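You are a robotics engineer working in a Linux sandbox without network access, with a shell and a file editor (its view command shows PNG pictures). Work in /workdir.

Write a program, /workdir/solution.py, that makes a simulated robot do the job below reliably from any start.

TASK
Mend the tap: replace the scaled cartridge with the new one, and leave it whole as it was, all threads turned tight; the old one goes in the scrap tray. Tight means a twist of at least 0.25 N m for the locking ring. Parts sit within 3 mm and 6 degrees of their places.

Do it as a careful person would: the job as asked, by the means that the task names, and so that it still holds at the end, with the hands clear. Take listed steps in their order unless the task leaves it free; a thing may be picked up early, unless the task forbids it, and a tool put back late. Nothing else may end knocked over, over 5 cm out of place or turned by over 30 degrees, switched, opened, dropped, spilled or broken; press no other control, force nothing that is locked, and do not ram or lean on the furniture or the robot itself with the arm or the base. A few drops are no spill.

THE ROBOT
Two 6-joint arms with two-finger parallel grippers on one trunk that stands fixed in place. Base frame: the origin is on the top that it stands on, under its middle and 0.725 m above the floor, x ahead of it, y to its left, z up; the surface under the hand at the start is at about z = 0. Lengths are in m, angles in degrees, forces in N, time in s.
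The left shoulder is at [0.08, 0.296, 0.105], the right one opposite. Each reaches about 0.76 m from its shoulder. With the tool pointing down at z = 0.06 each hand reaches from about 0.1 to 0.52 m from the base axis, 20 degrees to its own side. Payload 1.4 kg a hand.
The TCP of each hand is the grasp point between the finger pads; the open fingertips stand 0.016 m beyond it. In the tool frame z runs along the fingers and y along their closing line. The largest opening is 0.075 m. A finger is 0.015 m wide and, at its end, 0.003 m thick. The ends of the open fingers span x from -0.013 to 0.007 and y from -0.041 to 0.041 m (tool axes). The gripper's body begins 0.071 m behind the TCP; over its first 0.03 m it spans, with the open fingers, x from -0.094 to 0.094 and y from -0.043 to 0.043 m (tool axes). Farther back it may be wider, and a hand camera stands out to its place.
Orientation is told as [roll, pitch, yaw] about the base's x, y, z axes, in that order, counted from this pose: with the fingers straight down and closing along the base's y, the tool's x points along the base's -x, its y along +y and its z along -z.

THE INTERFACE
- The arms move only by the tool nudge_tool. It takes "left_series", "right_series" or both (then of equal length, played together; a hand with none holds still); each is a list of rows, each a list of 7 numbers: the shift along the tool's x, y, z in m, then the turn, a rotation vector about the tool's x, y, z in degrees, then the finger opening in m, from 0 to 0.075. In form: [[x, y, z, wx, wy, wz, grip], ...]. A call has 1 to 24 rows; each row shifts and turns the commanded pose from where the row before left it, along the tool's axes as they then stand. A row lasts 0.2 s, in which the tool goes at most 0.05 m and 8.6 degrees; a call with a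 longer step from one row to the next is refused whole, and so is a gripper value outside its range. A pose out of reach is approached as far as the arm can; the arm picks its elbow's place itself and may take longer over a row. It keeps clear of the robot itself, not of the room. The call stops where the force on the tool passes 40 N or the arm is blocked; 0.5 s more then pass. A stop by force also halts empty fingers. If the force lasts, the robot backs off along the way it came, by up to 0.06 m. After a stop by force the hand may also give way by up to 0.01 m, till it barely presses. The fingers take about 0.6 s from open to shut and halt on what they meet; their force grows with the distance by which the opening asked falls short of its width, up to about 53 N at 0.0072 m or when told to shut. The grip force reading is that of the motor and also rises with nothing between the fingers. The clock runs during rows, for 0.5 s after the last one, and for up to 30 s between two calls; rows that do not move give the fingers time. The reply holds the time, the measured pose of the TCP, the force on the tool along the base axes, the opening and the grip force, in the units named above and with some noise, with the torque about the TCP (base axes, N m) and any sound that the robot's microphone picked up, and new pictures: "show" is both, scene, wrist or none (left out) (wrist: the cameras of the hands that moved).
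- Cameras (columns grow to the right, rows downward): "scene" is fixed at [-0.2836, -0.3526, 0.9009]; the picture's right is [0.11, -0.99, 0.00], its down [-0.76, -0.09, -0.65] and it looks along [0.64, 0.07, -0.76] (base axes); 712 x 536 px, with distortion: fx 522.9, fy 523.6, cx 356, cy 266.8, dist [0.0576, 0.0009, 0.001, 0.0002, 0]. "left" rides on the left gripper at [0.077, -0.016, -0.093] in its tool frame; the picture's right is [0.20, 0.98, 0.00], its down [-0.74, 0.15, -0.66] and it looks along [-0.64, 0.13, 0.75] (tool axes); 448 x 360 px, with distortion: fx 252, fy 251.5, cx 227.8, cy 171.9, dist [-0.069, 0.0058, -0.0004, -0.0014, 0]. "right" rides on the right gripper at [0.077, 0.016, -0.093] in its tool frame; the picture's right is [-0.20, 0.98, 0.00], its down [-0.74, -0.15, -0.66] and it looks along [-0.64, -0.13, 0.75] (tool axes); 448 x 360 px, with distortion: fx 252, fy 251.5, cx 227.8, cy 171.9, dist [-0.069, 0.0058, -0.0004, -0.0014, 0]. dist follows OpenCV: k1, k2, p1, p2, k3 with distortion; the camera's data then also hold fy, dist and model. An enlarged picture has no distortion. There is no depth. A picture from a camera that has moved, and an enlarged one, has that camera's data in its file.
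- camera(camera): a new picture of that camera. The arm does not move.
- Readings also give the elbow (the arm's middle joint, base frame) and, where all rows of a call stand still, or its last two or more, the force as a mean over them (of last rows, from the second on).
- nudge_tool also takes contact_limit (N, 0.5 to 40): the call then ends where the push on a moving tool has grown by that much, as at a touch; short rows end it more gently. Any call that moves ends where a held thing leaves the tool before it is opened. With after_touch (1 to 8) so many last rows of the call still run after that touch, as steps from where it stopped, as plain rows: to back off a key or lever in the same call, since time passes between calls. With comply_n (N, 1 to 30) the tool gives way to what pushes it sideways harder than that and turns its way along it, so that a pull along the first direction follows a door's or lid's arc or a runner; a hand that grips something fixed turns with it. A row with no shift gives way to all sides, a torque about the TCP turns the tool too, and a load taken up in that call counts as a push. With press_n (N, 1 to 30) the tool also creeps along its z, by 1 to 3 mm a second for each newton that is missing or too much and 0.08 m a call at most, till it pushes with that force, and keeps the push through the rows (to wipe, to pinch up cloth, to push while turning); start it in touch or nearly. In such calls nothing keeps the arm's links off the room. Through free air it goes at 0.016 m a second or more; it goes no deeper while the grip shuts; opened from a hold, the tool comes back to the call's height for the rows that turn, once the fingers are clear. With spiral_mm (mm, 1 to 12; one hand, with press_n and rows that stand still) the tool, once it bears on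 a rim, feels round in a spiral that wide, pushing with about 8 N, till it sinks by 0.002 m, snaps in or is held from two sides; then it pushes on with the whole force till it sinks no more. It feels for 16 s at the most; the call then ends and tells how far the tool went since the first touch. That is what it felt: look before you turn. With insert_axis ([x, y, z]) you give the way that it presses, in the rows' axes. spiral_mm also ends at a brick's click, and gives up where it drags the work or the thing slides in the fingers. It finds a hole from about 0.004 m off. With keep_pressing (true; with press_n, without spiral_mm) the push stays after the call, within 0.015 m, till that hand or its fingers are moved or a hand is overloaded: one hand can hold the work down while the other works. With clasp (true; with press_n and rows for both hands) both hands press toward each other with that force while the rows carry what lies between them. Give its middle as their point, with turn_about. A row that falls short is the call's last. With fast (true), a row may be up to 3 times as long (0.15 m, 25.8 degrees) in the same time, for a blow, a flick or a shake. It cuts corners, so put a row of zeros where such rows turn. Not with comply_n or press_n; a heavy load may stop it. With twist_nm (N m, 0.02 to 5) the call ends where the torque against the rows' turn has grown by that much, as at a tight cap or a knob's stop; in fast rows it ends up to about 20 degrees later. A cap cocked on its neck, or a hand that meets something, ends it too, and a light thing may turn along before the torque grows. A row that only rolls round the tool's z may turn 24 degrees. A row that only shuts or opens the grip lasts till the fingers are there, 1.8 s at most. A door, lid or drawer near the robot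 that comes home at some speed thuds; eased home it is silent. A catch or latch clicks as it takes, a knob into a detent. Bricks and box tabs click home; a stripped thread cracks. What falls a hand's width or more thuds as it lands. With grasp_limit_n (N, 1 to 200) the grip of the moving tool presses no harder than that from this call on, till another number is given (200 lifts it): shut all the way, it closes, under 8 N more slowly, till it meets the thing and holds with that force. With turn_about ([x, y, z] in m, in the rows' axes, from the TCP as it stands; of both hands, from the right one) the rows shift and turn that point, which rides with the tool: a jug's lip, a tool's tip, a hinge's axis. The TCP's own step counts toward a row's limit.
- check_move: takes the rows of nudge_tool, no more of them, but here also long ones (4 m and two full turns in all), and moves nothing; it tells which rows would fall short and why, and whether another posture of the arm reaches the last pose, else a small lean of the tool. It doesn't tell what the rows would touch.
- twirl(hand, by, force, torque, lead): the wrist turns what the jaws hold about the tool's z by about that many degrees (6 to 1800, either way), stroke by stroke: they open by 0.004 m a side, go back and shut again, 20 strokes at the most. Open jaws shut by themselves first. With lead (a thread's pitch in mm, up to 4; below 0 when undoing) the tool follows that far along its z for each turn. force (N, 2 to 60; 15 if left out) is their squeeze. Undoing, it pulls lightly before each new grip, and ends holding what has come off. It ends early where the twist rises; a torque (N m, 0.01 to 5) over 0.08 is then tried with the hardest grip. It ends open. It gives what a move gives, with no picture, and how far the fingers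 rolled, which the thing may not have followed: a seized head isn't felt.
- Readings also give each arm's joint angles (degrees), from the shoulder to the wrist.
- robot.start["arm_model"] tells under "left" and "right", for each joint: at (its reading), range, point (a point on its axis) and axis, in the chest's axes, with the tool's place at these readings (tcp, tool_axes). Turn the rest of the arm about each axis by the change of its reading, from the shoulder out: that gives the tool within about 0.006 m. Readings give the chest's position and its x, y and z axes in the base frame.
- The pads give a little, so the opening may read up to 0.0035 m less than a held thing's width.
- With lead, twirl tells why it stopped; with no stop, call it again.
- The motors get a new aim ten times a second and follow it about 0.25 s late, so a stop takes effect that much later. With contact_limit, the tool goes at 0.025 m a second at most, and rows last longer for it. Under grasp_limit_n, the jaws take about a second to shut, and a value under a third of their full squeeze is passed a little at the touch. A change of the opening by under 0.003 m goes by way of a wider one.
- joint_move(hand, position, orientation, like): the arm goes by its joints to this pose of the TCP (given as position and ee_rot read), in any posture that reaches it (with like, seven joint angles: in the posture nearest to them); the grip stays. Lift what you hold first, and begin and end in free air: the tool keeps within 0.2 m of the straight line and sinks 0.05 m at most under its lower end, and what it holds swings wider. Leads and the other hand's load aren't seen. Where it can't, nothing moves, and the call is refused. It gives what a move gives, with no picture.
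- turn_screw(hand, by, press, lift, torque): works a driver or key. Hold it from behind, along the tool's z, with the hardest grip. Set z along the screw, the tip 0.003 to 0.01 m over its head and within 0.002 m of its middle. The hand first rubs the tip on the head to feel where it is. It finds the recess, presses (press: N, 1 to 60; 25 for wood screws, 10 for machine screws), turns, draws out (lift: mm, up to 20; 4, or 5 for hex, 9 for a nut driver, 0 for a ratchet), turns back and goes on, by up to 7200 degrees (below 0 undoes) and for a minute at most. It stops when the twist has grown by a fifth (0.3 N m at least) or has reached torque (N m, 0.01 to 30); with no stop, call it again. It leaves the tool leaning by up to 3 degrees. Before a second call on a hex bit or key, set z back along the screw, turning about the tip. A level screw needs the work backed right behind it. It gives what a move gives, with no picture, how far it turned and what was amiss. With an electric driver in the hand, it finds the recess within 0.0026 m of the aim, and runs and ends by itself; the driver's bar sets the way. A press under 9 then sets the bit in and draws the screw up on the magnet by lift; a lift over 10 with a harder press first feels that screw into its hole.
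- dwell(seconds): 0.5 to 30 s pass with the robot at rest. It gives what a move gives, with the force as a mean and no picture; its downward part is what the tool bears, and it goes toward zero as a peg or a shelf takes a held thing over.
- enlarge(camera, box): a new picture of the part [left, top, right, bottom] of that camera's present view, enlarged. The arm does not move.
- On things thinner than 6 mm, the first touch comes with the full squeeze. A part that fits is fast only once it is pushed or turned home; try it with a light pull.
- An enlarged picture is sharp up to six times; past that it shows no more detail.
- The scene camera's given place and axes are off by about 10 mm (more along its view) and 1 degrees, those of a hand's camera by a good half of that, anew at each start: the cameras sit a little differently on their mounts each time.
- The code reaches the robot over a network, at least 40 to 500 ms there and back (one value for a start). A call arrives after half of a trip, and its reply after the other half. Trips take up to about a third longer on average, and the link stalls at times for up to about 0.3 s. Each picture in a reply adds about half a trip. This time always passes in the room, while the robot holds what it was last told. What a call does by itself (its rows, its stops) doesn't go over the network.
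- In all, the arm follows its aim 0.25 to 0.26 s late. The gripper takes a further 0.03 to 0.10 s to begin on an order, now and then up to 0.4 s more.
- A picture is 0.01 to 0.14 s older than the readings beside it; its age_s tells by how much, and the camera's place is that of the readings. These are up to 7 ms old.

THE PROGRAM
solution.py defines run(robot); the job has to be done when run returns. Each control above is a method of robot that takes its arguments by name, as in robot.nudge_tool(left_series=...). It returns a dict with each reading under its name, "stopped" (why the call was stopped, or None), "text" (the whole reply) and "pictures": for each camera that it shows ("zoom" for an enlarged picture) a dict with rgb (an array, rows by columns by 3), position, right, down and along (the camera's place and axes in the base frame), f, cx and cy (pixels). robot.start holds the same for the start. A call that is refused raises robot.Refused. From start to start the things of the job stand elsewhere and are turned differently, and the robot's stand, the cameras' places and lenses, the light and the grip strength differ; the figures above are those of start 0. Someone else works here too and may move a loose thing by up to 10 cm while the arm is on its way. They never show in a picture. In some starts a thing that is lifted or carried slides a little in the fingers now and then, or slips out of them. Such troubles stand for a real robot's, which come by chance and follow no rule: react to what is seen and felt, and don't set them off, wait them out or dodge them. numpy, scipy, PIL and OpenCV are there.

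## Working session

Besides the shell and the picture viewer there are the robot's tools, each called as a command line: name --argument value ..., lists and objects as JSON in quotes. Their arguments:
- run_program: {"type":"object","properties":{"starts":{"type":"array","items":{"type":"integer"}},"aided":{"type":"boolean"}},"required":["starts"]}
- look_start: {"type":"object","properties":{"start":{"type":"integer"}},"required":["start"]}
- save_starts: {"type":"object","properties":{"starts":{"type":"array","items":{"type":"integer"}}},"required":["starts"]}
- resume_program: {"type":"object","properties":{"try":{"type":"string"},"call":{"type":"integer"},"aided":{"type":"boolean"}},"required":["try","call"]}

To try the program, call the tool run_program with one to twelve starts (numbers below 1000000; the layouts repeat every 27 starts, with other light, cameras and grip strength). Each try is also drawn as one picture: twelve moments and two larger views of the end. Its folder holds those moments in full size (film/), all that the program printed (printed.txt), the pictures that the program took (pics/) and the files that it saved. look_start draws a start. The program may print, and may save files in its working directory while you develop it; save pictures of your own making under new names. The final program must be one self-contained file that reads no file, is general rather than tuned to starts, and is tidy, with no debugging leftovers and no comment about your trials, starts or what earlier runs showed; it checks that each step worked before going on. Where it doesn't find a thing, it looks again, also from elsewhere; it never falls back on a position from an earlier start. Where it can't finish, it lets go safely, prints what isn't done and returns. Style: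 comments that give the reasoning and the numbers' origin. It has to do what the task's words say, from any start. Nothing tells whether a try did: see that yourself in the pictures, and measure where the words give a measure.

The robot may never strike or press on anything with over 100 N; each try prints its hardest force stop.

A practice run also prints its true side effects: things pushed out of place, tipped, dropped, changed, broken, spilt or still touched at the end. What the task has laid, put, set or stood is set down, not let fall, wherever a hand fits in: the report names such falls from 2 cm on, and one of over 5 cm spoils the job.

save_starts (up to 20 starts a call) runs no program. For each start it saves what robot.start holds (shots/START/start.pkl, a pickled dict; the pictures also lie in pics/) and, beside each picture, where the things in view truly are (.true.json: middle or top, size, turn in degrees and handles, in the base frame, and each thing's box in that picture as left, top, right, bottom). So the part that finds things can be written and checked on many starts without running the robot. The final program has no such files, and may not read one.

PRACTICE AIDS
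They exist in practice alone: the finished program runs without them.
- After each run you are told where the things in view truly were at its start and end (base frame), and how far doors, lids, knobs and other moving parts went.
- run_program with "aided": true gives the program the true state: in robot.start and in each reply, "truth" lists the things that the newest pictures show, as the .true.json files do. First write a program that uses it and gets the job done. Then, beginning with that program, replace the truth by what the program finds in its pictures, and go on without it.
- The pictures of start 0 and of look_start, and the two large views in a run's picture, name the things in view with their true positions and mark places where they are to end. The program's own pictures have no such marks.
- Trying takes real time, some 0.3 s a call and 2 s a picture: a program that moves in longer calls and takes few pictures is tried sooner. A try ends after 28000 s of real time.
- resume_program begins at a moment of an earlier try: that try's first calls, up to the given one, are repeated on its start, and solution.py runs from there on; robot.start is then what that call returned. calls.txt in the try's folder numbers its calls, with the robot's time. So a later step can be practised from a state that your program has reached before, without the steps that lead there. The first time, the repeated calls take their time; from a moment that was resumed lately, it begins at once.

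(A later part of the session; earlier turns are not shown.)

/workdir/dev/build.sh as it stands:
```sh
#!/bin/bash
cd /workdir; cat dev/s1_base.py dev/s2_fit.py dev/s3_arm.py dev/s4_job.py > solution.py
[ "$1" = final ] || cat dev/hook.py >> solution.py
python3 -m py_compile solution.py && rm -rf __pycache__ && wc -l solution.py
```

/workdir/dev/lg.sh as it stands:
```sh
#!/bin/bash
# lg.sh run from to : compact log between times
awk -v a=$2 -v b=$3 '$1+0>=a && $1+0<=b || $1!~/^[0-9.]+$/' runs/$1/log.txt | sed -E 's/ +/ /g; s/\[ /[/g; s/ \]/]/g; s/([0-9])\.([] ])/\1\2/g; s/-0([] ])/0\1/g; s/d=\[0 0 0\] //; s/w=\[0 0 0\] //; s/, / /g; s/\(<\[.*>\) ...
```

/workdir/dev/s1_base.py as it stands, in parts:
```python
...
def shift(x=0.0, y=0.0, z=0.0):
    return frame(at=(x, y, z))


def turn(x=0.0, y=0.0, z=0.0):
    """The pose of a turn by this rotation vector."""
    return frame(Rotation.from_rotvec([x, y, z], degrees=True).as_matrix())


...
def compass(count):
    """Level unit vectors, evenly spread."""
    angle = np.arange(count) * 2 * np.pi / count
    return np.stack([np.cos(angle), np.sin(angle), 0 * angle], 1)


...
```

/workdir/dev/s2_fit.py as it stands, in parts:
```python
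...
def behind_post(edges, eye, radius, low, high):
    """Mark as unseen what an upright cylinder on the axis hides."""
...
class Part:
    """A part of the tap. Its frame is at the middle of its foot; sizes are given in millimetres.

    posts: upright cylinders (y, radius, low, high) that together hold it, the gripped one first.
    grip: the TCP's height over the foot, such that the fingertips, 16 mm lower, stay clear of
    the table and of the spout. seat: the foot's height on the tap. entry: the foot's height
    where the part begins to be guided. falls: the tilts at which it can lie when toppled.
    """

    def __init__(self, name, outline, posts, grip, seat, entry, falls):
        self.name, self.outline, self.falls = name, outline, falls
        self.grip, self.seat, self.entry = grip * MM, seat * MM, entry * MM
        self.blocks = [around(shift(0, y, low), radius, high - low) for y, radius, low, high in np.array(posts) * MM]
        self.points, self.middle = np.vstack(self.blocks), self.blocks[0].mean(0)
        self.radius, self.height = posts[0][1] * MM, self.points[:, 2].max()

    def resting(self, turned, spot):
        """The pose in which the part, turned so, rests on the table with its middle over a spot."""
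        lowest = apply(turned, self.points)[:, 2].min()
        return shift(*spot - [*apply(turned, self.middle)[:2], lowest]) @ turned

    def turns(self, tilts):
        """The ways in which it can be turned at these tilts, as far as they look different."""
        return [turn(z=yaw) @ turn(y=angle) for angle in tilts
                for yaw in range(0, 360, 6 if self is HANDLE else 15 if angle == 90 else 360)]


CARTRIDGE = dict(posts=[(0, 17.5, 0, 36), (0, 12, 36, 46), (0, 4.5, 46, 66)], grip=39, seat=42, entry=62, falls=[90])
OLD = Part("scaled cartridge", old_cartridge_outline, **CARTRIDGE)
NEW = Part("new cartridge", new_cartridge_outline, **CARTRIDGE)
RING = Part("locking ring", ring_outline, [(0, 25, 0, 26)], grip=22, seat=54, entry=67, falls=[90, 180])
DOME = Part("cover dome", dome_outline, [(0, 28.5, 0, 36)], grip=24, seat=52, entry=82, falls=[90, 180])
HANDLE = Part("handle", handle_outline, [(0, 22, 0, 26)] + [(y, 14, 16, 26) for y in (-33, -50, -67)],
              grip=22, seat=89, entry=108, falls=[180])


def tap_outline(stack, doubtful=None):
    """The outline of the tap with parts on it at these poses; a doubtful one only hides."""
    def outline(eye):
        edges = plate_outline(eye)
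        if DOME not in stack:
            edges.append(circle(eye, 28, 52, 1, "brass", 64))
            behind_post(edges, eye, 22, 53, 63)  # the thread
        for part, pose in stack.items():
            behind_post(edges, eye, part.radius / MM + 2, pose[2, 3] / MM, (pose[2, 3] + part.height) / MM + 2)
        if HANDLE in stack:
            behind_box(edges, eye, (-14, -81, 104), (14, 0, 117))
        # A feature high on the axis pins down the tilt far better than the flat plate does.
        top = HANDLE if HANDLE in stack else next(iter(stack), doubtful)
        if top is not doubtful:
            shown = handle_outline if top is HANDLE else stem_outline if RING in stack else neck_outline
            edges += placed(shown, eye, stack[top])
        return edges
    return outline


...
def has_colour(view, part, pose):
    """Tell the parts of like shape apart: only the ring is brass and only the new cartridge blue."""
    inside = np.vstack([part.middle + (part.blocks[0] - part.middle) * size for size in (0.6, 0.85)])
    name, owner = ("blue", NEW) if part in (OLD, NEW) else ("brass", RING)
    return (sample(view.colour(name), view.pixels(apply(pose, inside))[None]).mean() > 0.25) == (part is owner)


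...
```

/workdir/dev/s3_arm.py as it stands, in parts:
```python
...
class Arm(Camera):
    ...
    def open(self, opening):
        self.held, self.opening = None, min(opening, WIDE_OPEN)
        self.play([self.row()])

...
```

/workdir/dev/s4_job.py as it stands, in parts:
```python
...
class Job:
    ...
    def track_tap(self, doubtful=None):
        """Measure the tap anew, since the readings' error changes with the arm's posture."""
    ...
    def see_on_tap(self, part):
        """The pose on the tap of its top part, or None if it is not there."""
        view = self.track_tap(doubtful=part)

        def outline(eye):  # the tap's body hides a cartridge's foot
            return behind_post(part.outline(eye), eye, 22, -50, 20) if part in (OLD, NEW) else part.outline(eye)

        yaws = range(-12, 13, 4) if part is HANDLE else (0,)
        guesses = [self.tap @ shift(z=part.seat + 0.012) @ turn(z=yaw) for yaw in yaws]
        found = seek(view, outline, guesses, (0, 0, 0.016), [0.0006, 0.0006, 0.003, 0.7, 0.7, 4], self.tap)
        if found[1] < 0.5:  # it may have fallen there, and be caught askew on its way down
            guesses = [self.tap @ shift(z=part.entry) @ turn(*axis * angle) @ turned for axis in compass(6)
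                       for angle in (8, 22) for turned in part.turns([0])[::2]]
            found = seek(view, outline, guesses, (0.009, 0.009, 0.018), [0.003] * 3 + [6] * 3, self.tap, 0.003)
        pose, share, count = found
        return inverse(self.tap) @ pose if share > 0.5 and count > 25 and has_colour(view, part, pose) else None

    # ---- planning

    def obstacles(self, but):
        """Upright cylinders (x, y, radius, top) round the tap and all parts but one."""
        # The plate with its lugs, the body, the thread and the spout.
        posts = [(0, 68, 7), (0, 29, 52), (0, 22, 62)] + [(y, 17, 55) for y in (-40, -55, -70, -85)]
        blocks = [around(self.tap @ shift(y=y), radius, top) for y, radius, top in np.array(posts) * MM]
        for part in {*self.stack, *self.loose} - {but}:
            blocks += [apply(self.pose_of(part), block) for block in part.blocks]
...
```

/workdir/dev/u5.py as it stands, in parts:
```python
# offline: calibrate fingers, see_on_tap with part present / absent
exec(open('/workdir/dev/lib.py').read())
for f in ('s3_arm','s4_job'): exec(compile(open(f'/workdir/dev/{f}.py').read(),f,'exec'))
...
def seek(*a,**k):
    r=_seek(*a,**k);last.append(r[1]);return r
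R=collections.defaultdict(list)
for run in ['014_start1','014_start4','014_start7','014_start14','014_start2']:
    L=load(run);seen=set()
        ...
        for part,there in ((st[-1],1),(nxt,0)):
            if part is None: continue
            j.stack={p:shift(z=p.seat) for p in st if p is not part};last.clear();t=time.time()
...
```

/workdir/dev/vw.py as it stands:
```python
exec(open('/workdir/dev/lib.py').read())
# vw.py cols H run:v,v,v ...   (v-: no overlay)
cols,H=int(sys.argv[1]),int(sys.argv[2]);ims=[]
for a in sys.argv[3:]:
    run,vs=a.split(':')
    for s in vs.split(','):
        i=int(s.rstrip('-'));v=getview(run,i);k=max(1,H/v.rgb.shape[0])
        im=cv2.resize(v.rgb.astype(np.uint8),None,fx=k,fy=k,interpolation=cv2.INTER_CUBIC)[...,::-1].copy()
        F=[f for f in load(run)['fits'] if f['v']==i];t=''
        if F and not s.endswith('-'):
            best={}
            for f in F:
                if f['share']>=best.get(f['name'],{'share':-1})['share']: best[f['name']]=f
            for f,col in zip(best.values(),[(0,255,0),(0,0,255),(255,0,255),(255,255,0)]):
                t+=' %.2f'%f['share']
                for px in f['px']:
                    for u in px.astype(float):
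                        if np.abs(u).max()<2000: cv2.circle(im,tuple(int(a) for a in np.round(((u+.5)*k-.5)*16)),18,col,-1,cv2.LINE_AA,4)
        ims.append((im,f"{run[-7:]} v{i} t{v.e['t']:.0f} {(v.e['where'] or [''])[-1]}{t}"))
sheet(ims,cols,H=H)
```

View /tmp/m.png

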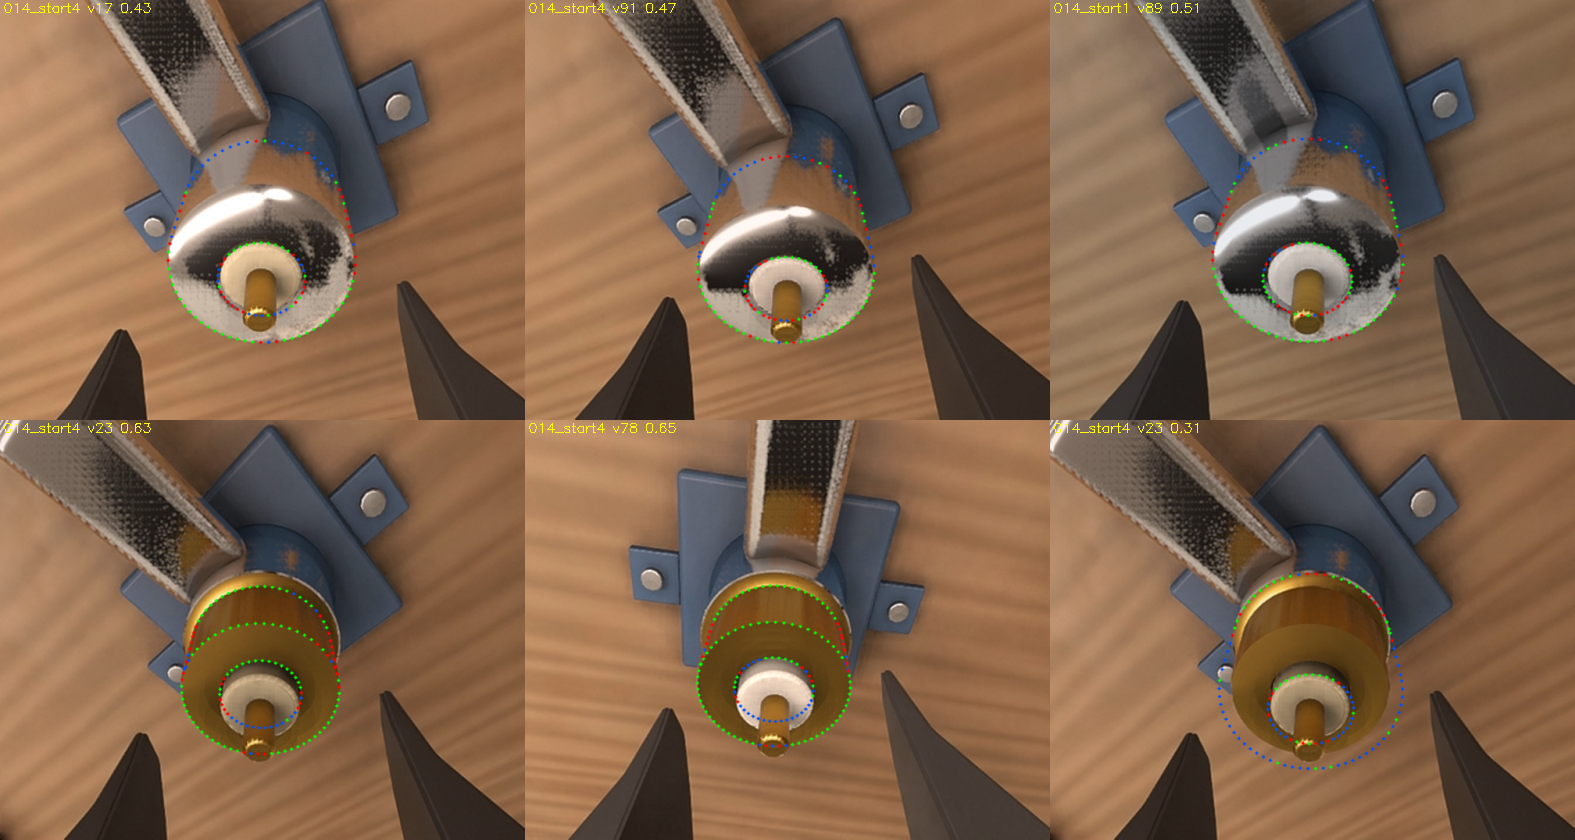

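```bash
cd /workdir; cat > dev/ed.py <<'E'
class Ed:
    def __init__(s,f): s.f='/workdir/dev/'+f+'.py'; s.s=open(s.f).read()
    def rep(s,a,b):
        assert s.s.count(a)==1,(s.s.count(a),a); s.s=s.s.replace(a,b); s.save(); return s
    def between(s,a,b,new):
        i=s.s.index(a); j=s.s.index(b,i); s.s=s.s[:i]+new+s.s[j:]; s.save(); return s
    def save(s): open(s.f,'w').write(s.s)
E
python3 - <<'E'
exec(open('/workdir/dev/ed.py').read())
e=Ed('s2_fit')
e.rep('''falls: the tilts at which it can lie when toppled.
''','''falls: the tilts at which it can lie when toppled.
    covers: cylinders (radius, low, high) that hide or confuse its edges when it is on the tap.
''')
e.rep("entry, falls):\n        self.name, self.outline, self.falls = name, outline, falls","entry, falls, covers):\n        self.name, self.outline, self.falls, self.covers = name, outline, falls, covers")
e.rep('''    def resting(self''','''    def seated_outline(self, eye):
        edges = self.outline(eye)
        for cover in self.covers:
            behind_post(edges, eye, *cover)
        return edges

    def resting(self''')
e.between('CARTRIDGE = dict','def tap_outline','''CARTRIDGE = dict(posts=[(0, 17.5, 0, 36), (0, 12, 36, 46), (0, 4.5, 46, 66)], grip=39, seat=42, entry=62,
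                 falls=[90], covers=[(22, -50, 20)])
OLD = Part("scaled cartridge", old_cartridge_outline, **CARTRIDGE)
NEW = Part("new cartridge", new_cartridge_outline, **CARTRIDGE)
RING = Part("locking ring", ring_outline, [(0, 25, 0, 26)], grip=22, seat=53.8, entry=67,
            falls=[90, 180], covers=[(12.5, 0, 34), (5.5, 0, 54)])
DOME = Part("cover dome", dome_outline, [(0, 28.5, 0, 36)], grip=24, seat=52, entry=82,
            falls=[90, 180], covers=[(29.5, -50, 1), (13.5, 0, 36), (5.5, 0, 56)])
HANDLE = Part("handle", handle_outline, [(0, 22, 0, 26)] + [(y, 14, 16, 26) for y in (-33, -50, -67)],
              grip=22, seat=89, entry=108, falls=[180], covers=[])


''')
e=Ed('s4_job')
e.between('''        view = self.track_tap(doubtful=part)''','''    # ---- planning''','''        view = self.track_tap(doubtful=part)
        yaws = range(-12, 13, 4) if part is HANDLE else (0,)
        guesses = [self.tap @ shift(z=part.seat + 0.012) @ turn(z=yaw) for yaw in yaws]
        pose, share, count = seek(view, part.seated_outline, guesses, (0, 0, 0.016),
                                  [0.0006, 0.0006, 0.003, 0.7, 0.7, 4], self.tap)
        least = 0.45  # without the part, the tap's own edges match a third of its outline,
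        if share < least:  # and over half if it may be askew, as it can be after a fall
            guesses = [self.tap @ shift(z=part.entry) @ turn(*axis * angle) @ turned for axis in compass(6)
                       for angle in (8, 22) for turned in part.turns([0])[::2]]
            pose, share, count = seek(view, part.seated_outline, guesses, (0.009, 0.009, 0.018),
                                      [0.003] * 3 + [6] * 3, self.tap, 0.003)
            least = 0.6
        return inverse(self.tap) @ pose if share > least and count > 20 and has_colour(view, part, pose) else None

''')
E
sed -i "s/\['014_start1','014_start4','014_start7','014_start14','014_start2'\]/sys.argv[1:]/; s/if part is None: continue/if part is None or part is HANDLE: continue/" dev/u5.py; python3 dev/u5.py 014_start1 014_start4 014_start10 > /tmp/a & python3 dev/u5.py 014_start7 014_start2; wait; cat /tmp/a
```

```text
('cover dome', 1) 0.67(0.8,0) 0.65(0.5,0) 0.67(0.9,0) 0.76(1.1,0)
('locking ring', 1) 0.78(-0.3,1) 0.77(0.6,1) 0.57(4.6,1) 0.74(-0.3,1) 0.68(0.9,0) 0.83(5.2,1)
('cover dome', 0) 0.33/0.32 0.30/0.43 0.36/0.36 0.33/0.33 0.34/0.42 0.50
('scaled cartridge', 1) 0.71(1.1,0) 0.91(0.1,0)
('locking ring', 0) 0.27/0.33 0.25/0.45 0.28/0.47 0.24/0.51
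('new cartridge', 1) 0.87(0.4,0) 0.91(0.4,0)
('cover dome', 1) 0.66(0.8,0) 0.65(0.9,0) 0.72(0.7,0) 0.71(0.6,0) 0.80(1.1,0)
('locking ring', 1) 0.58(-0.1,0) 0.79(0.7,1) 0.65(5.2,1) 0.76(0.1,1) 0.70(0.7,1) 0.69(5.1,0) 0.69(-0.1,1) 0.80(0.5,1)
('cover dome', 0) 0.26/0.30 0.38/0.42 0.42/0.45 0.32/0.27 0.38/0.38 0.41/0.42 0.27/0.31 0.41/0.36
('scaled cartridge', 1) 0.75(-0.5,0) 0.72(0.2,0) 0.78(-0.3,0)
('locking ring', 0) 0.27/0.47 0.25/0.44 0.26/0.42 0.27/0.50 0.27/0.50
('new cartridge', 1) 0.92(0.4,0) 0.91(0.8,0)
```

```bash
cd /workdir; sed -i 's/grip=24, seat=52, entry=82/grip=24, seat=52.8, entry=82/' dev/s2_fit.py; dev/build.sh
```

```text
1578 solution.py
```

run_program --starts '[6,8,12,13,15,17,18,20,22,23,24,26]' --aided true

```text
start 6: the program ran to its end; ended at 604 s after 472 calls; force stops 0; side effects: none; picture: runs/015_start6/film.png
truly, at the start (base frame, m): cover dome middle [0.275, -0.05, 0.07], turned -90.0 degrees; tap handle middle [0.247, -0.05, 0.103], turned -90.0 degrees; scrap tray top [0.219, -0.418, 0.004], turned -95.0 degrees; scrap tray middle [0.219, -0.418, 0.011], turned -95.0 degrees; leaflet middle [0.637, -0.059, 0.133], turned -79.0 degrees
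truly, at the end (base frame, m): new cartridge middle [0.276, -0.05, 0.075], turned 106.0 degrees; locking ring middle [0.275, -0.05, 0.069], turned 116.0 degrees; cover dome middle [0.275, -0.05, 0.07], turned -107.0 degrees; tap handle middle [0.247, -0.05, 0.103], turned -90.0 degrees; scaled cartridge middle [0.222, -0.415, 0.037], turned -171.0 degrees; scrap tray top [0.219, -0.418, 0.004], turned -95.0 degrees; scrap tray middle [0.219, -0.418, 0.011], turned -95.0 degrees
317 Trouble: the new cartridge slipped.
604 Done.

start 8: the program ran to its end; ended at 532 s after 421 calls; force stops 0; side effects: none; picture: runs/015_start8/film.png
truly, at the start (base frame, m): new cartridge middle [0.178, -0.032, 0.033], turned 139.0 degrees; cover dome middle [0.301, -0.124, 0.07], turned -45.0 degrees; tap handle middle [0.281, -0.144, 0.103], turned -45.0 degrees; scrap tray top [0.473, -0.542, 0.004], turned -96.0 degrees; scrap tray middle [0.473, -0.542, 0.011], turned -96.0 degrees; leaflet middle [0.567, 0.166, 0.133], turned -51.0 degrees
truly, at the end (base frame, m): cover dome middle [0.301, -0.124, 0.07], turned -37.0 degrees; tap handle middle [0.281, -0.143, 0.103], turned -45.0 degrees; scaled cartridge middle [0.457, -0.536, 0.037], turned -117.0 degrees; scrap tray top [0.473, -0.542, 0.004], turned -96.0 degrees; leaflet middle [0.567, 0.166, 0.133], turned -51.0 degrees; scrap tray middle [0.473, -0.542, 0.011], turned -96.0 degrees
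532 Done.

start 12: the program ran to its end; ended at 1077 s after 772 calls; force stops 0; side effects: none; picture: runs/015_start12/film.png
truly, at the start (base frame, m): new cartridge middle [0.137, 0.023, 0.033], turned -75.0 degrees; cover dome middle [0.124, 0.159, 0.07], turned 45.0 degrees; tap handle middle [0.144, 0.139, 0.103], turned 45.0 degrees; scrap tray top [0.561, 0.315, 0.004], turned 72.0 degrees; scrap tray middle [0.561, 0.315, 0.011], turned 72.0 degrees
truly, at the end (base frame, m): cover dome middle [0.124, 0.159, 0.07], turned 43.0 degrees; tap handle middle [0.143, 0.139, 0.103], turned 45.0 degrees; scaled cartridge middle [0.552, 0.322, 0.037], turned 110.0 degrees; scrap tray top [0.561, 0.315, 0.004], turned 72.0 degrees; scrap tray middle [0.561, 0.315, 0.011], turned 72.0 degrees; leaflet middle [-0.059, 0.487, 0.133], turned 29.0 degrees
263 Trouble: the new cartridge is not where it was.
291 Trouble: the hand cannot bring the new cartridge to its seat.
587 Trouble: the handle does not sit in its place.
654 Trouble: the handle does not sit in its place.
774 Trouble: the left hand cannot see the handle.
878 Trouble: the left hand cannot see the handle.
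976 Trouble: the left hand cannot see the handle.
1076 Trouble: the left hand cannot see the handle.
1076 Not done: gave up on the handle

start 13: the program ran to its end; ended at 547 s after 393 calls; force stops 0; side effects: none; picture: runs/015_start13/film.png
truly, at the start (base frame, m): new cartridge middle [0.085, -0.085, 0.033], turned -166.0 degrees; cover dome middle [0.301, -0.124, 0.07], turned -45.0 degrees; tap handle middle [0.281, -0.144, 0.103], turned -45.0 degrees; scrap tray top [0.458, -0.574, 0.004], turned -29.0 degrees; leaflet middle [0.513, 0.096, 0.133], turned -38.0 degrees; scrap tray middle [0.458, -0.574, 0.011], turned -29.0 degrees
truly, at the end (base frame, m): cover dome middle [0.301, -0.124, 0.07], turned -68.0 degrees; tap handle middle [0.281, -0.144, 0.103], turned -45.0 degrees; scaled cartridge middle [0.469, -0.573, 0.037], turned -124.0 degrees; scrap tray top [0.458, -0.574, 0.004], turned -29.0 degrees; leaflet middle [0.488, 0.081, 0.133], turned -31.0 degrees; scrap tray middle [0.458, -0.574, 0.011], turned -29.0 degrees
547 Done.

start 15: the program ran to its end; ended at 538 s after 410 calls; force stops 0; side effects: none; picture: runs/015_start15/film.png
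truly, at the start (base frame, m): new cartridge middle [0.105, -0.055, 0.033], turned -169.0 degrees; cover dome middle [0.301, -0.194, 0.07], turned -45.0 degrees; tap handle middle [0.281, -0.214, 0.103], turned -45.0 degrees; scrap tray top [0.466, -0.649, 0.004], turned -59.0 degrees; leaflet middle [0.571, -0.065, 0.133], turned -36.0 degrees; scrap tray middle [0.466, -0.649, 0.011], turned -59.0 degrees
truly, at the end (base frame, m): cover dome middle [0.301, -0.194, 0.07], turned -48.0 degrees; tap handle middle [0.281, -0.214, 0.103], turned -45.0 degrees; scaled cartridge middle [0.463, -0.641, 0.037], turned -120.0 degrees; scrap tray top [0.466, -0.649, 0.004], turned -59.0 degrees; leaflet middle [0.571, -0.065, 0.133], turned -36.0 degrees; scrap tray middle [0.466, -0.649, 0.011], turned -59.0 degrees
538 Done.

start 17: the program ran to its end; ended at 492 s after 402 calls; force stops 0; side effects: none; picture: runs/015_start17/film.png
truly, at the start (base frame, m): new cartridge middle [0.191, -0.017, 0.033], turned -34.0 degrees; cover dome middle [0.275, -0.05, 0.07], turned -90.0 degrees; tap handle middle [0.247, -0.05, 0.103], turned -90.0 degrees; scrap tray top [0.153, -0.484, 0.004], turned -119.0 degrees; leaflet middle [0.552, 0.015, 0.133], turned -103.0 degrees; scrap tray middle [0.153, -0.484, 0.011], turned -119.0 degrees
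truly, at the end (base frame, m): cover dome middle [0.275, -0.05, 0.07], turned -94.0 degrees; tap handle middle [0.247, -0.05, 0.103], turned -90.0 degrees; scaled cartridge middle [0.154, -0.484, 0.037], turned 162.0 degrees; scrap tray top [0.153, -0.484, 0.004], turned -119.0 degrees; scrap tray middle [0.153, -0.484, 0.011], turned -119.0 degrees; leaflet middle [0.572, 0.013, 0.133], turned -99.0 degrees
268 Trouble: the locking ring is not where it was.
492 Done.

start 18: the program ran to its end; ended at 2545 s after 1687 calls; force stops 0; side effects: none; picture: runs/015_start18/film.png
truly, at the start (base frame, m): new cartridge middle [0.362, 0.307, 0.033], turned 7.0 degrees; cover dome middle [0.275, -0.05, 0.07], turned -90.0 degrees; tap handle middle [0.247, -0.05, 0.103], turned -90.0 degrees; scrap tray top [0.215, -0.495, 0.004], turned -123.0 degrees; scrap tray middle [0.215, -0.495, 0.011], turned -123.0 degrees; leaflet middle [0.59, 0.041, 0.133], turned -91.0 degrees
truly, at the end (base frame, m): new cartridge middle [0.275, -0.05, 0.075], turned -99.0 degrees; cover dome middle [0.275, -0.05, 0.07], turned -83.0 degrees; tap handle middle [0.343, -0.234, 0.018], turned 21.0 degrees; scaled cartridge middle [0.221, -0.499, 0.037], turned 168.0 degrees; scrap tray top [0.215, -0.495, 0.004], turned -123.0 degrees; scrap tray middle [0.215, -0.495, 0.011], turned -123.0 degrees; leaflet middle [0.59, 0.041, 0.133], turned -91.0 degrees
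84 Trouble: the handle slipped.
325 Trouble: the new cartridge is not where it was.
820 Trouble: the handle was not found.
1042 Trouble: the handle was not found.
1694 Trouble: the handle was not found.
2101 Trouble: the handle was not found.
2300 Trouble: the handle was not found.
2521 Trouble: the handle was not found.
2521 Not done: gave up on the handle

start 20: the program ran to its end; ended at 520 s after 419 calls; force stops 0; side effects: none; picture: runs/015_start20/film.png
truly, at the start (base frame, m): new cartridge middle [0.363, -0.13, 0.033], turned -149.0 degrees; cover dome middle [0.225, -0.2, 0.07], turned -90.0 degrees; tap handle middle [0.197, -0.2, 0.103], turned -90.0 degrees; scrap tray top [0.092, -0.515, 0.004], turned -87.0 degrees; leaflet middle [0.539, -0.13, 0.133], turned -92.0 degrees; scrap tray middle [0.092, -0.515, 0.011], turned -87.0 degrees
truly, at the end (base frame, m): cover dome middle [0.225, -0.2, 0.07], turned -85.0 degrees; tap handle middle [0.197, -0.2, 0.103], turned -90.0 degrees; scaled cartridge middle [0.086, -0.527, 0.037], turned 160.0 degrees; scrap tray top [0.092, -0.515, 0.004], turned -87.0 degrees; scrap tray middle [0.092, -0.515, 0.011], turned -87.0 degrees; leaflet middle [0.539, -0.13, 0.133], turned -92.0 degrees
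292 Trouble: the locking ring is not where it was.
520 Done.

start 22: the program ran to its end; ended at 731 s after 467 calls; force stops 0; side effects: none; picture: runs/015_start22/film.png
truly, at the start (base frame, m): new cartridge middle [0.221, -0.098, 0.033], turned 18.0 degrees; cover dome middle [0.371, -0.194, 0.07], turned -45.0 degrees; tap handle middle [0.351, -0.214, 0.103], turned -45.0 degrees; leaflet middle [0.525, 0.092, 0.133], turned -63.0 degrees; scrap tray middle [0.595, -0.596, 0.011], turned -46.0 degrees
truly, at the end (base frame, m): cover dome middle [0.371, -0.194, 0.07], turned -55.0 degrees; tap handle middle [0.351, -0.214, 0.103], turned -45.0 degrees; scaled cartridge middle [0.561, -0.585, 0.037], turned -86.0 degrees; leaflet middle [0.525, 0.092, 0.133], turned -63.0 degrees
261 Trouble: the fingers did not close on the scaled cartridge.
327 Trouble: the scaled cartridge is not in the tray.
730 Done.

start 23: the program ran to its end; ended at 546 s after 384 calls; force stops 0; side effects: none; picture: runs/015_start23/film.png
truly, at the start (base frame, m): new cartridge middle [0.131, 0.118, 0.033], turned 161.0 degrees; cover dome middle [0.265, -0.159, 0.07], turned -45.0 degrees; tap handle middle [0.245, -0.179, 0.103], turned -45.0 degrees; scrap tray top [0.275, -0.548, 0.004], turned -69.0 degrees; scrap tray middle [0.275, -0.548, 0.011], turned -69.0 degrees; leaflet middle [0.522, 0.06, 0.133], turned -65.0 degrees
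truly, at the end (base frame, m): cover dome middle [0.265, -0.159, 0.07], turned -39.0 degrees; tap handle middle [0.245, -0.179, 0.103], turned -45.0 degrees; scaled cartridge middle [0.273, -0.553, 0.037], turned -131.0 degrees; scrap tray top [0.275, -0.548, 0.004], turned -69.0 degrees; scrap tray middle [0.275, -0.548, 0.011], turned -69.0 degrees; leaflet middle [0.522, 0.06, 0.133], turned -65.0 degrees
546 Done.

start 24: the program ran to its end; ended at 816 s after 632 calls; force stops 0; side effects: none; picture: runs/015_start24/film.png
truly, at the start (base frame, m): new cartridge middle [0.238, 0.249, 0.033], turned -137.0 degrees; cover dome middle [0.275, -0.05, 0.07], turned -90.0 degrees; tap handle middle [0.247, -0.05, 0.103], turned -90.0 degrees; leaflet middle [0.621, -0.159, 0.133], turned -72.0 degrees; scrap tray middle [0.196, -0.443, 0.011], turned -65.0 degrees
truly, at the end (base frame, m): new cartridge middle [0.274, -0.05, 0.075], turned 168.0 degrees; locking ring middle [0.275, -0.05, 0.069], turned -73.0 degrees; cover dome middle [0.275, -0.05, 0.07], turned -107.0 degrees; tap handle middle [0.279, -0.208, 0.013], turned -78.0 degrees; scrap tray middle [0.196, -0.443, 0.011], turned -65.0 degrees; leaflet middle [0.621, -0.159, 0.133], turned -72.0 degrees
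642 Trouble: the hand cannot bring the handle to its seat.
666 Trouble: the handle is not where it was.
695 Trouble: the hand cannot bring the handle to its seat.
731 Trouble: the hand cannot bring the handle to its seat.
768 Trouble: the hand cannot bring the handle to its seat.
801 Trouble: the hand cannot bring the handle to its seat.
816 Not done: gave up on the handle

start 26: the program ran to its end; ended at 49 s after 35 calls; force stops 0; side effects: none; picture: runs/015_start26/film.png
truly, at the start (base frame, m): new cartridge middle [0.213, -0.01, 0.033], turned -130.0 degrees; cover dome middle [0.371, -0.194, 0.07], turned -45.0 degrees; tap handle middle [0.351, -0.214, 0.103], turned -45.0 degrees; leaflet middle [0.592, 0.052, 0.133], turned -58.0 degrees; scrap tray middle [0.496, -0.534, 0.011], turned -54.0 degrees
truly, at the end (base frame, m): new cartridge middle [0.213, -0.01, 0.033], turned -130.0 degrees; cover dome middle [0.371, -0.194, 0.07], turned -45.0 degrees; tap handle middle [0.351, -0.214, 0.103], turned -45.0 degrees; scrap tray top [0.496, -0.534, 0.004], turned -54.0 degrees; scrap tray middle [0.496, -0.534, 0.011], turned -54.0 degrees; leaflet middle [0.592, 0.052, 0.133], turned -58.0 degrees
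48 Not done: the scrap tray was not found
```

```bash
cd /workdir; dev/lg.sh 015_start12 572 600 190 | grep -v "#" ; echo; dev/lg.sh 015_start24 625 645 190 | grep -v "r [0-9]*r"| head -40; python3 dev/vw.py 4 270 015_start26:0,3,7,8,9,10,11,12,14,16,18,20
```

```text
 574.5 fit v130 handle 0.78/69 [0 -0.1 -0.3][-0.2 0 0] -> <[135.4 170.6 119.4][2.1 -1.8 43.5]>
 574.5 seek v130 handle 0.78/69 [0 -0.1 -0.2][-0.2 0 0] -> <[135.4 170.6 119.4][2.1 -1.8 43.5]>
 574.5 seek v131 0.84/99 [-1.7 0 0.2][0.2 -0.1 0] -> <[132.8 175.1 3.5][2.5 -1.7 43.4]>
 580.1 PRESS [-5.5 44.3 -999] 0.034 9
 584.8 LET_GO left [5.5 -44.3 999]
 587.1 SEE_ON_TAP handle
 587.1 seek v132 0.87/103 [0.5 0.3 -0.3][0.5 -0.1 0.1] -> <[133 175.8 3.2][3.1 -1.8 43.5]>
 587.1 seek v132 seated 0.73/36 [0 -0.1 -15.1][0 -0.2 11] -> <[134.2 170.5 88.9][3.1 -1.9 42.5]>
 587.1 = <[0 -0.1 85.9][0 -0.2 -1]>
 587.1 PRINT Trouble: the handle does not sit in its place.
 587.1 RECOVER handle
 587.1 HOVER left [133 175.8 3.2]
 587.1 LOOKOUT right 0
 587.1 CALIBRATE
 590.0 CALIBRATE
 590.0 SEE_ON_TAP handle
 590.0 seek v134 0.84/62 [1.6 0.4 -2.4][-0.6 0.2 0.5] -> <[133.8 177.3 0.9][2.4 -1.6 44]>
 590.0 seek v134 seated 0.48/23 [-0.1 0.1 -13.6][0 0 13.9] -> <[134.5 172.9 88.3][2.4 -1.8 46]>
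 590.0 = <[0 0.1 87.4][0 0 1.9]>
 590.0 REFIT handle
 590.0 FETCH left handle .
 590.0 LOOKOUT right 0
 590.0 CALIBRATE
 590.0 CHOOSE left handle <[134.5 172.9 88.3][2.4 -1.8 46]> 
 590.0 = <[0 0 22][180 0 75]>
 590.0 PICK_UP left handle <[0 0 22][180 0 75]>
 595.1 seek v135 0.75/122 [-1.6 0.1 2.9][0.1 -0.3 -0.6] -> <[132.6 176.1 3.8][2.6 -1.9 43.5]>
 597.4 seek v136 0.79/129 [-1 -1.5 0.1][0 0.6 -0.2] -> <[132.9 174.3 3.9][2.6 -1.3 43.3]>

 630.0 TRACK_LOOSE right handle
 630.0 seek v151 handle 0.82/47 [-1.1 -13.1 -6][0.1 -0.1 0.5] -> <[309.6 -187.5 1][5.3 2.3 -95.5]>
 631.7 TRACK_LOOSE right handle
 631.7 seek v152 handle 0.85/86 [0.8 -0.9 1.1][-0.8 -0.4 0] -> <[308.5 -188.3 1.9][4.5 2 -95.5]>
 634.3 TRACK_LOOSE right handle
 634.3 seek v153 handle 0.84/85 [0.4 -1.4 -0.3][-0.1 -0.4 0.1] -> <[307.2 -188.6 1.6][4.4 1.6 -95.4]>
 635.9 TRACK_LOOSE right handle
 635.9 seek v154 handle 0.84/85 [0.4 -1.3 0.6][-0.1 0.2 0] -> <[305.8 -188.9 2.1][4.2 1.8 -95.5]>
 638.4 TRACK_LOOSE right handle
 638.4 seek v155 handle 0.84/84 [0.4 -0.3 0.2][0 0.1 0] -> <[305.4 -189.2 2.2][4.3 1.8 -95.5]>
 642.5 fit v156 handle 0.83/74 [-0.5 1.1 0.5][0.1 0.2 0.5] -> <[304.4 -187.7 22.8][3.8 1.8 -94.8]>
 642.5 seek v156 handle 0.83/74 [-0.5 1.1 0.4][0.2 0.3 0.4] -> <[304.5 -187.7 22.7][3.9 1.9 -94.8]>
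 642.5 PUT_ON handle
 642.5 CHOOSE right handle <[264.6 -29.9 94.2][3.7 4.4 -93.5]> (<[-0.5 -0.1 20.3][-179.8 -0.2 -60.6]>)
 642.5 PRINT Trouble: the hand cannot bring the handle to its seat.
 642.5 RECOVER handle
```

View /tmp/m.png

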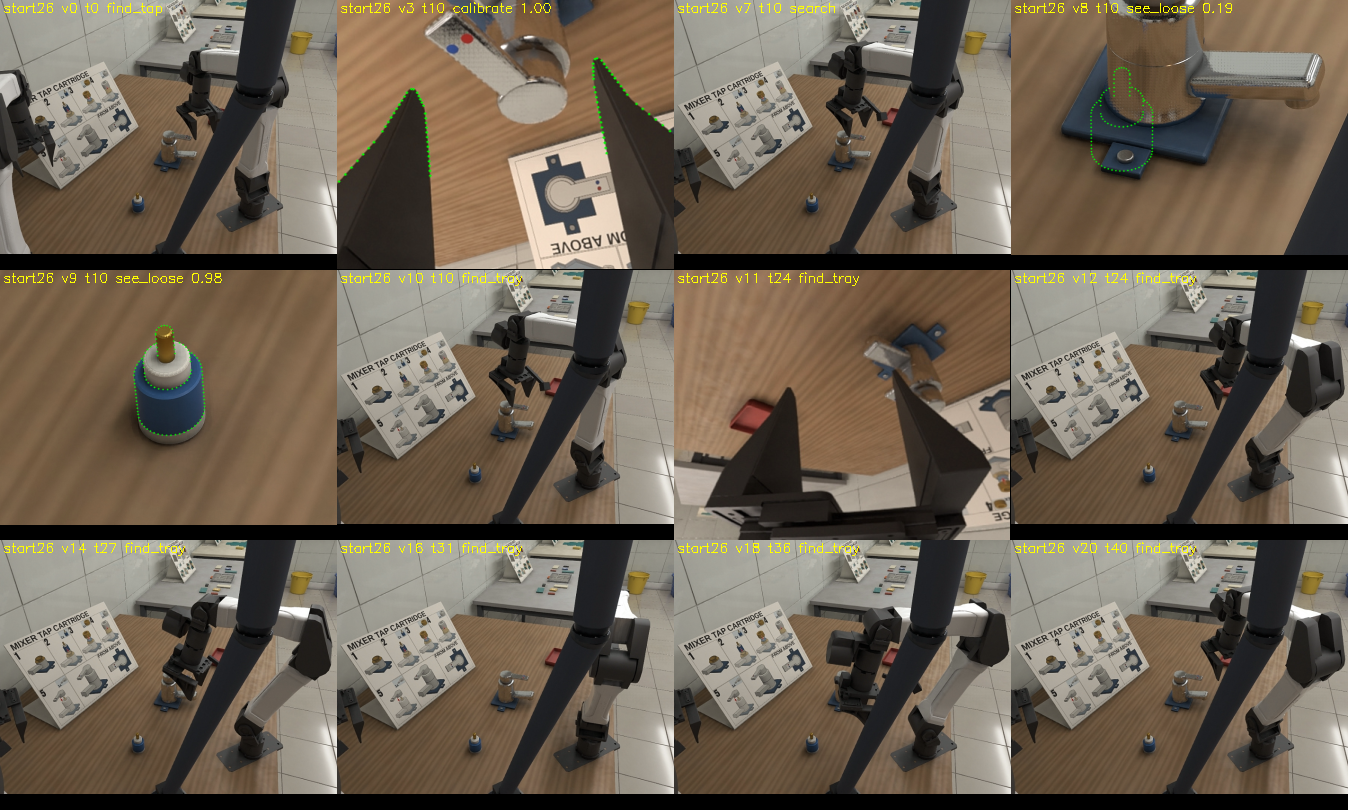

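```bash
cd /workdir; python3 dev/vw.py 4 270 015_start12:128,130,132,134,145,147,149,151 015_start18:15,16,17,18,19,20,21,22; dev/lg.sh 015_start18 55 125 150 | grep -v "seek\|fit v\|CALIB" | head -60; dev/lg.sh 015_start24 615 630 190 | head -20
```

```text
 55.4 #49 r 5r d=[-32.1 -88.3 4.8] w=[4.3 -0.3 21.2] g=0 -> p=[327.1 -329.7 166.3] e=[0.2 -10.1 -6.5] F=[-3.7 0.4 -4.4] Tz=-0.01 o=43.2
 55.4 = False
 55.4 FREE_SPOT (right) handle ([315 -210 0],[325 -250 0],[330 -290 0],[355 -195 0])
 55.4 = [365 -235 0]
 55.4 SET_DOWN right [365 -235 0] wood
 58.1 #52 r 6r d=[-35 80.3 8.9] w=[-3.8 0 -18.2] g=0 -> p=[363.1 -235.5 164.9] e=[0.2 -10.3 11.8] F=[-3.1 -1.5 -3.3] Tz=-0.05 o=43.2
 58.1 = False
 58.1 FREE_SPOT (right) handle ([315 -210 0],[325 -250 0],[330 -290 0],[355 -195 0])
 58.1 = [290 -280 0]
 58.1 SET_DOWN right [290 -280 0] wood
 60.0 #55 r 2r d=[80 -30.9 -14.5] w=[1.3 0.1 6.8] g=0 -> p=[289.3 -277.9 167] e=[-0.2 -9.7 5.3] F=[1.7 0.8 0.6] Tz=-0.01 o=43.2
 60.0 = False
 60.0 FREE_SPOT (right) handle ([315 -210 0],[325 -250 0],[330 -290 0],[355 -195 0])
 60.0 = [370 -275 0]
 60.0 SET_DOWN right [370 -275 0] wood
 61.8 #58 r 2r d=[-78 -3.4 15] w=[-0.1 -0.4 0.6] g=0 -> p=[366 -277.7 163] e=[-0.1 -10.3 4.5] F=[-3.5 -0.6 -2.3] Tz=-0.01 o=43.1
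 61.8 = False
 61.8 FREE_SPOT (right) handle ([315 -210 0],[325 -250 0],[330 -290 0],[355 -195 0])
 61.8 = [290 -325 0]
 61.8 SET_DOWN right [290 -325 0] wood
 63.9 #61 r 3r d=[77.6 -45.5 -15.6] w=[1.8 0.4 10.6] g=0 -> p=[291.9 -325.4 166.1] e=[0.0 -9.9 -6.0] F=[1.7 -0.4 0.3] Tz=0.0 o=43.1
 63.9 = False
 63.9 FREE_SPOT (right) handle ([315 -210 0],[325 -250 0],[330 -290 0],[355 -195 0])
 63.9 = [340 -370 0]
 63.9 SET_DOWN right [340 -370 0] wood
 65.5 #64 r 2r d=[-50.6 -37.2 10.3] w=[1.3 -0.2 8] g=0 -> p=[335.7 -368 163.7] e=[0.3 -10.1 -14.0] F=[-2.3 0.3 -3.4] Tz=0.01 o=43.1
 65.5 = False
 65.5 FREE_SPOT (right) handle ([315 -210 0],[325 -250 0],[330 -290 0],[355 -195 0])
 65.5 = [390 -175 0]
 65.5 SET_DOWN right [390 -175 0] wood
 68.8 #67 r 9r d=[-55.9 151.1 10.5] w=[-7.1 0.1 -34.1] g=0 -> p=[387.3 -178 167] e=[0.2 -10.6 20.3] F=[-3.7 -2.1 -2.5] Tz=0.07 o=43.1
 68.8 = False
 68.8 FREE_SPOT (right) handle ([315 -210 0],[325 -250 0],[330 -290 0],[355 -195 0])
 68.8 = [370 -320 0]
 68.8 SET_DOWN right [370 -320 0] wood
 72.1 #70 r 8r d=[47 -105.2 -6.5] w=[5.1 0.5 23.5] g=0 -> p=[370.1 -317.9 165.1] e=[-0.3 -9.8 -3.5] F=[-3.2 0.7 -3.5] Tz=0.0 o=43.1
 72.1 = False
 72.1 FREE_SPOT (right) handle ([315 -210 0],[325 -250 0],[330 -290 0],[355 -195 0])
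 72.1 = [400 -215 0]
 72.1 SET_DOWN right [400 -215 0] wood
 75.3 #73 r 8r d=[-33.1 75.7 7.9] w=[-4 -0.2 -17.2] g=0 -> p=[400 -216.3 164.1] e=[0.2 -9.9 13.7] F=[-4.1 -1.1 -4.9] Tz=0.02 o=43.1
 75.3 = False
 75.3 FREE_SPOT (right) handle ([315 -210 0],[325 -250 0],[330 -290 0],[355 -195 0])
 75.3 = [320 -170 0]
 75.3 SET_DOWN right [320 -170 0] wood
 77.9 #76 r 4r d=[61.7 69.1 -11.3] w=[-2 -0.1 -12.6] g=0 -> p=[318.2 -170.6 165.6] e=[0.1 -9.7 26.4] F=[-1.8 -1.2 -3.7] Tz=-0.05 o=43.1
 77.9 = False
 77.9 FREE_SPOT (right) handle ([315 -210 0],[325 -250 0],[330 -290 0],[355 -195 0])
 77.9 = [250 -275 0]
 77.9 SET_DOWN right [250 -275 0] wood
 80.6 #79 r 7r d=[100.3 -64 -18.2] w=[4.1 -0.4 18.6] g=0 -> p=[247.9 -273.8 165.1] e=[-0.2 -10.4 8.0] F=[-2.0 -0.4 -4.1] Tz=0.04 o=43.1
 80.6 = False
 80.6 FREE_SPOT (right) handle ([315 -210 0],[325 -250 0],[330 -290 0],[355 -195 0])
 80.6 = [275 -200 0]
 80.6 SET_DOWN right [275 -200 0] wood
 83.8 #82 r 6r d=[-42 56.6 8.4] w=[-3.8 0.3 -16.7] g=0 -> p=[271.4 -201 164.7] e=[0.3 -10.2 24.7] F=[2.3 0.8 0.4] Tz=0.06 o=12.2 heard: thud STOP6
 83.8 PRINT Trouble: the handle slipped.
 83.8 RECOVER handle
 85.5 #83 r 5r g=0 -> p=[271.5 -201.1 164.6] e=[0.2 -10.2 24.7] F=[0.4 0.1 -0.4] Tz=0.02 o=0.7
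 86.7 #84 r 1r g=58 -> p=[271.4 -201.1 164.6] e=[0.2 -10.2 24.7] F=[0.6 1.1 0.6] Tz=-0.03 o=57.5
 616.2 #443 r 5r d=[-3.5 1.3 19] w=[-0.3 -0.9 0.2] g=0 cl9 -> p=[264.4 -31.6 81.4] e=[1.1 -5.8 41.6] F=[0.2 0.3 0.2] Tz=0.03 o=56.2 STOP4
 616.2 LET_GO right [-42.8 -90.5 995]
 617.3 #444 r 1r g=71 -> p=[264.3 -31.5 81.3] e=[1.1 -5.8 41.6] F=[-0.2 0.4 0.9] Tz=-0.01 o=71.0
 618.8 #445 r 4r d=[-0.4 -0.8 -41.1] g=71 -> p=[262.7 -34.6 118.2] e=[1.0 -5.4 41.6] F=[0.4 -1.2 -1.0] Tz=0.02 o=71.0
 618.8 SEE_ON_TAP cover dome
 618.8 seek v148 0.99/111 [0.6 0.5 1.1][0.4 -0.4 -0.1] -> <[270.7 -23.4 5.7][3.7 4.4 -93.5]>
 618.8 seek v148 seated 0.80/41 [0.3 0 -12.1][0 0.1 0] -> <[267.1 -27.6 58.1][3.7 4.5 -93.5]>
 618.8 = <[0.3 0 52.7][0 0.1 0]>
 618.8 REFIT handle
 618.8 FETCH right handle .
 618.8 LOCATE right handle
 618.8 HOVER right [305.4 -190 0]
 618.8 LOOKOUT left 0
 618.8 CALIBRATE
 623.3 #448 r 11r d=[109.3 -127 -71.5] w=[4.7 -5 16.8] g=71 -> p=[250.5 -217.5 167.1] e=[0.4 -10.6 24.1] F=[-1.2 0.4 -1.1] Tz=0.0 o=71.0
 623.3 CALIBRATE
 623.3 SEE_LOOSE right handle
 623.3 seek v150 handle 0.80/86 [15.7 -0.4 4.4][0.1 0.1 -96.1] -> <[321.8 -190.2 8.1][5.3 2.4 -95.9]>
 623.3 seek v150 handle 0.54/43 [-23.9 3.8 -3][0 0.6 95.4] -> <[327.7 -186.8 34.8][175.1 -2.6 84.7]>
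 623.3 CHOOSE right handle <[321.8 -190.2 8.1][5.3 2.4 -95.9]> 
```

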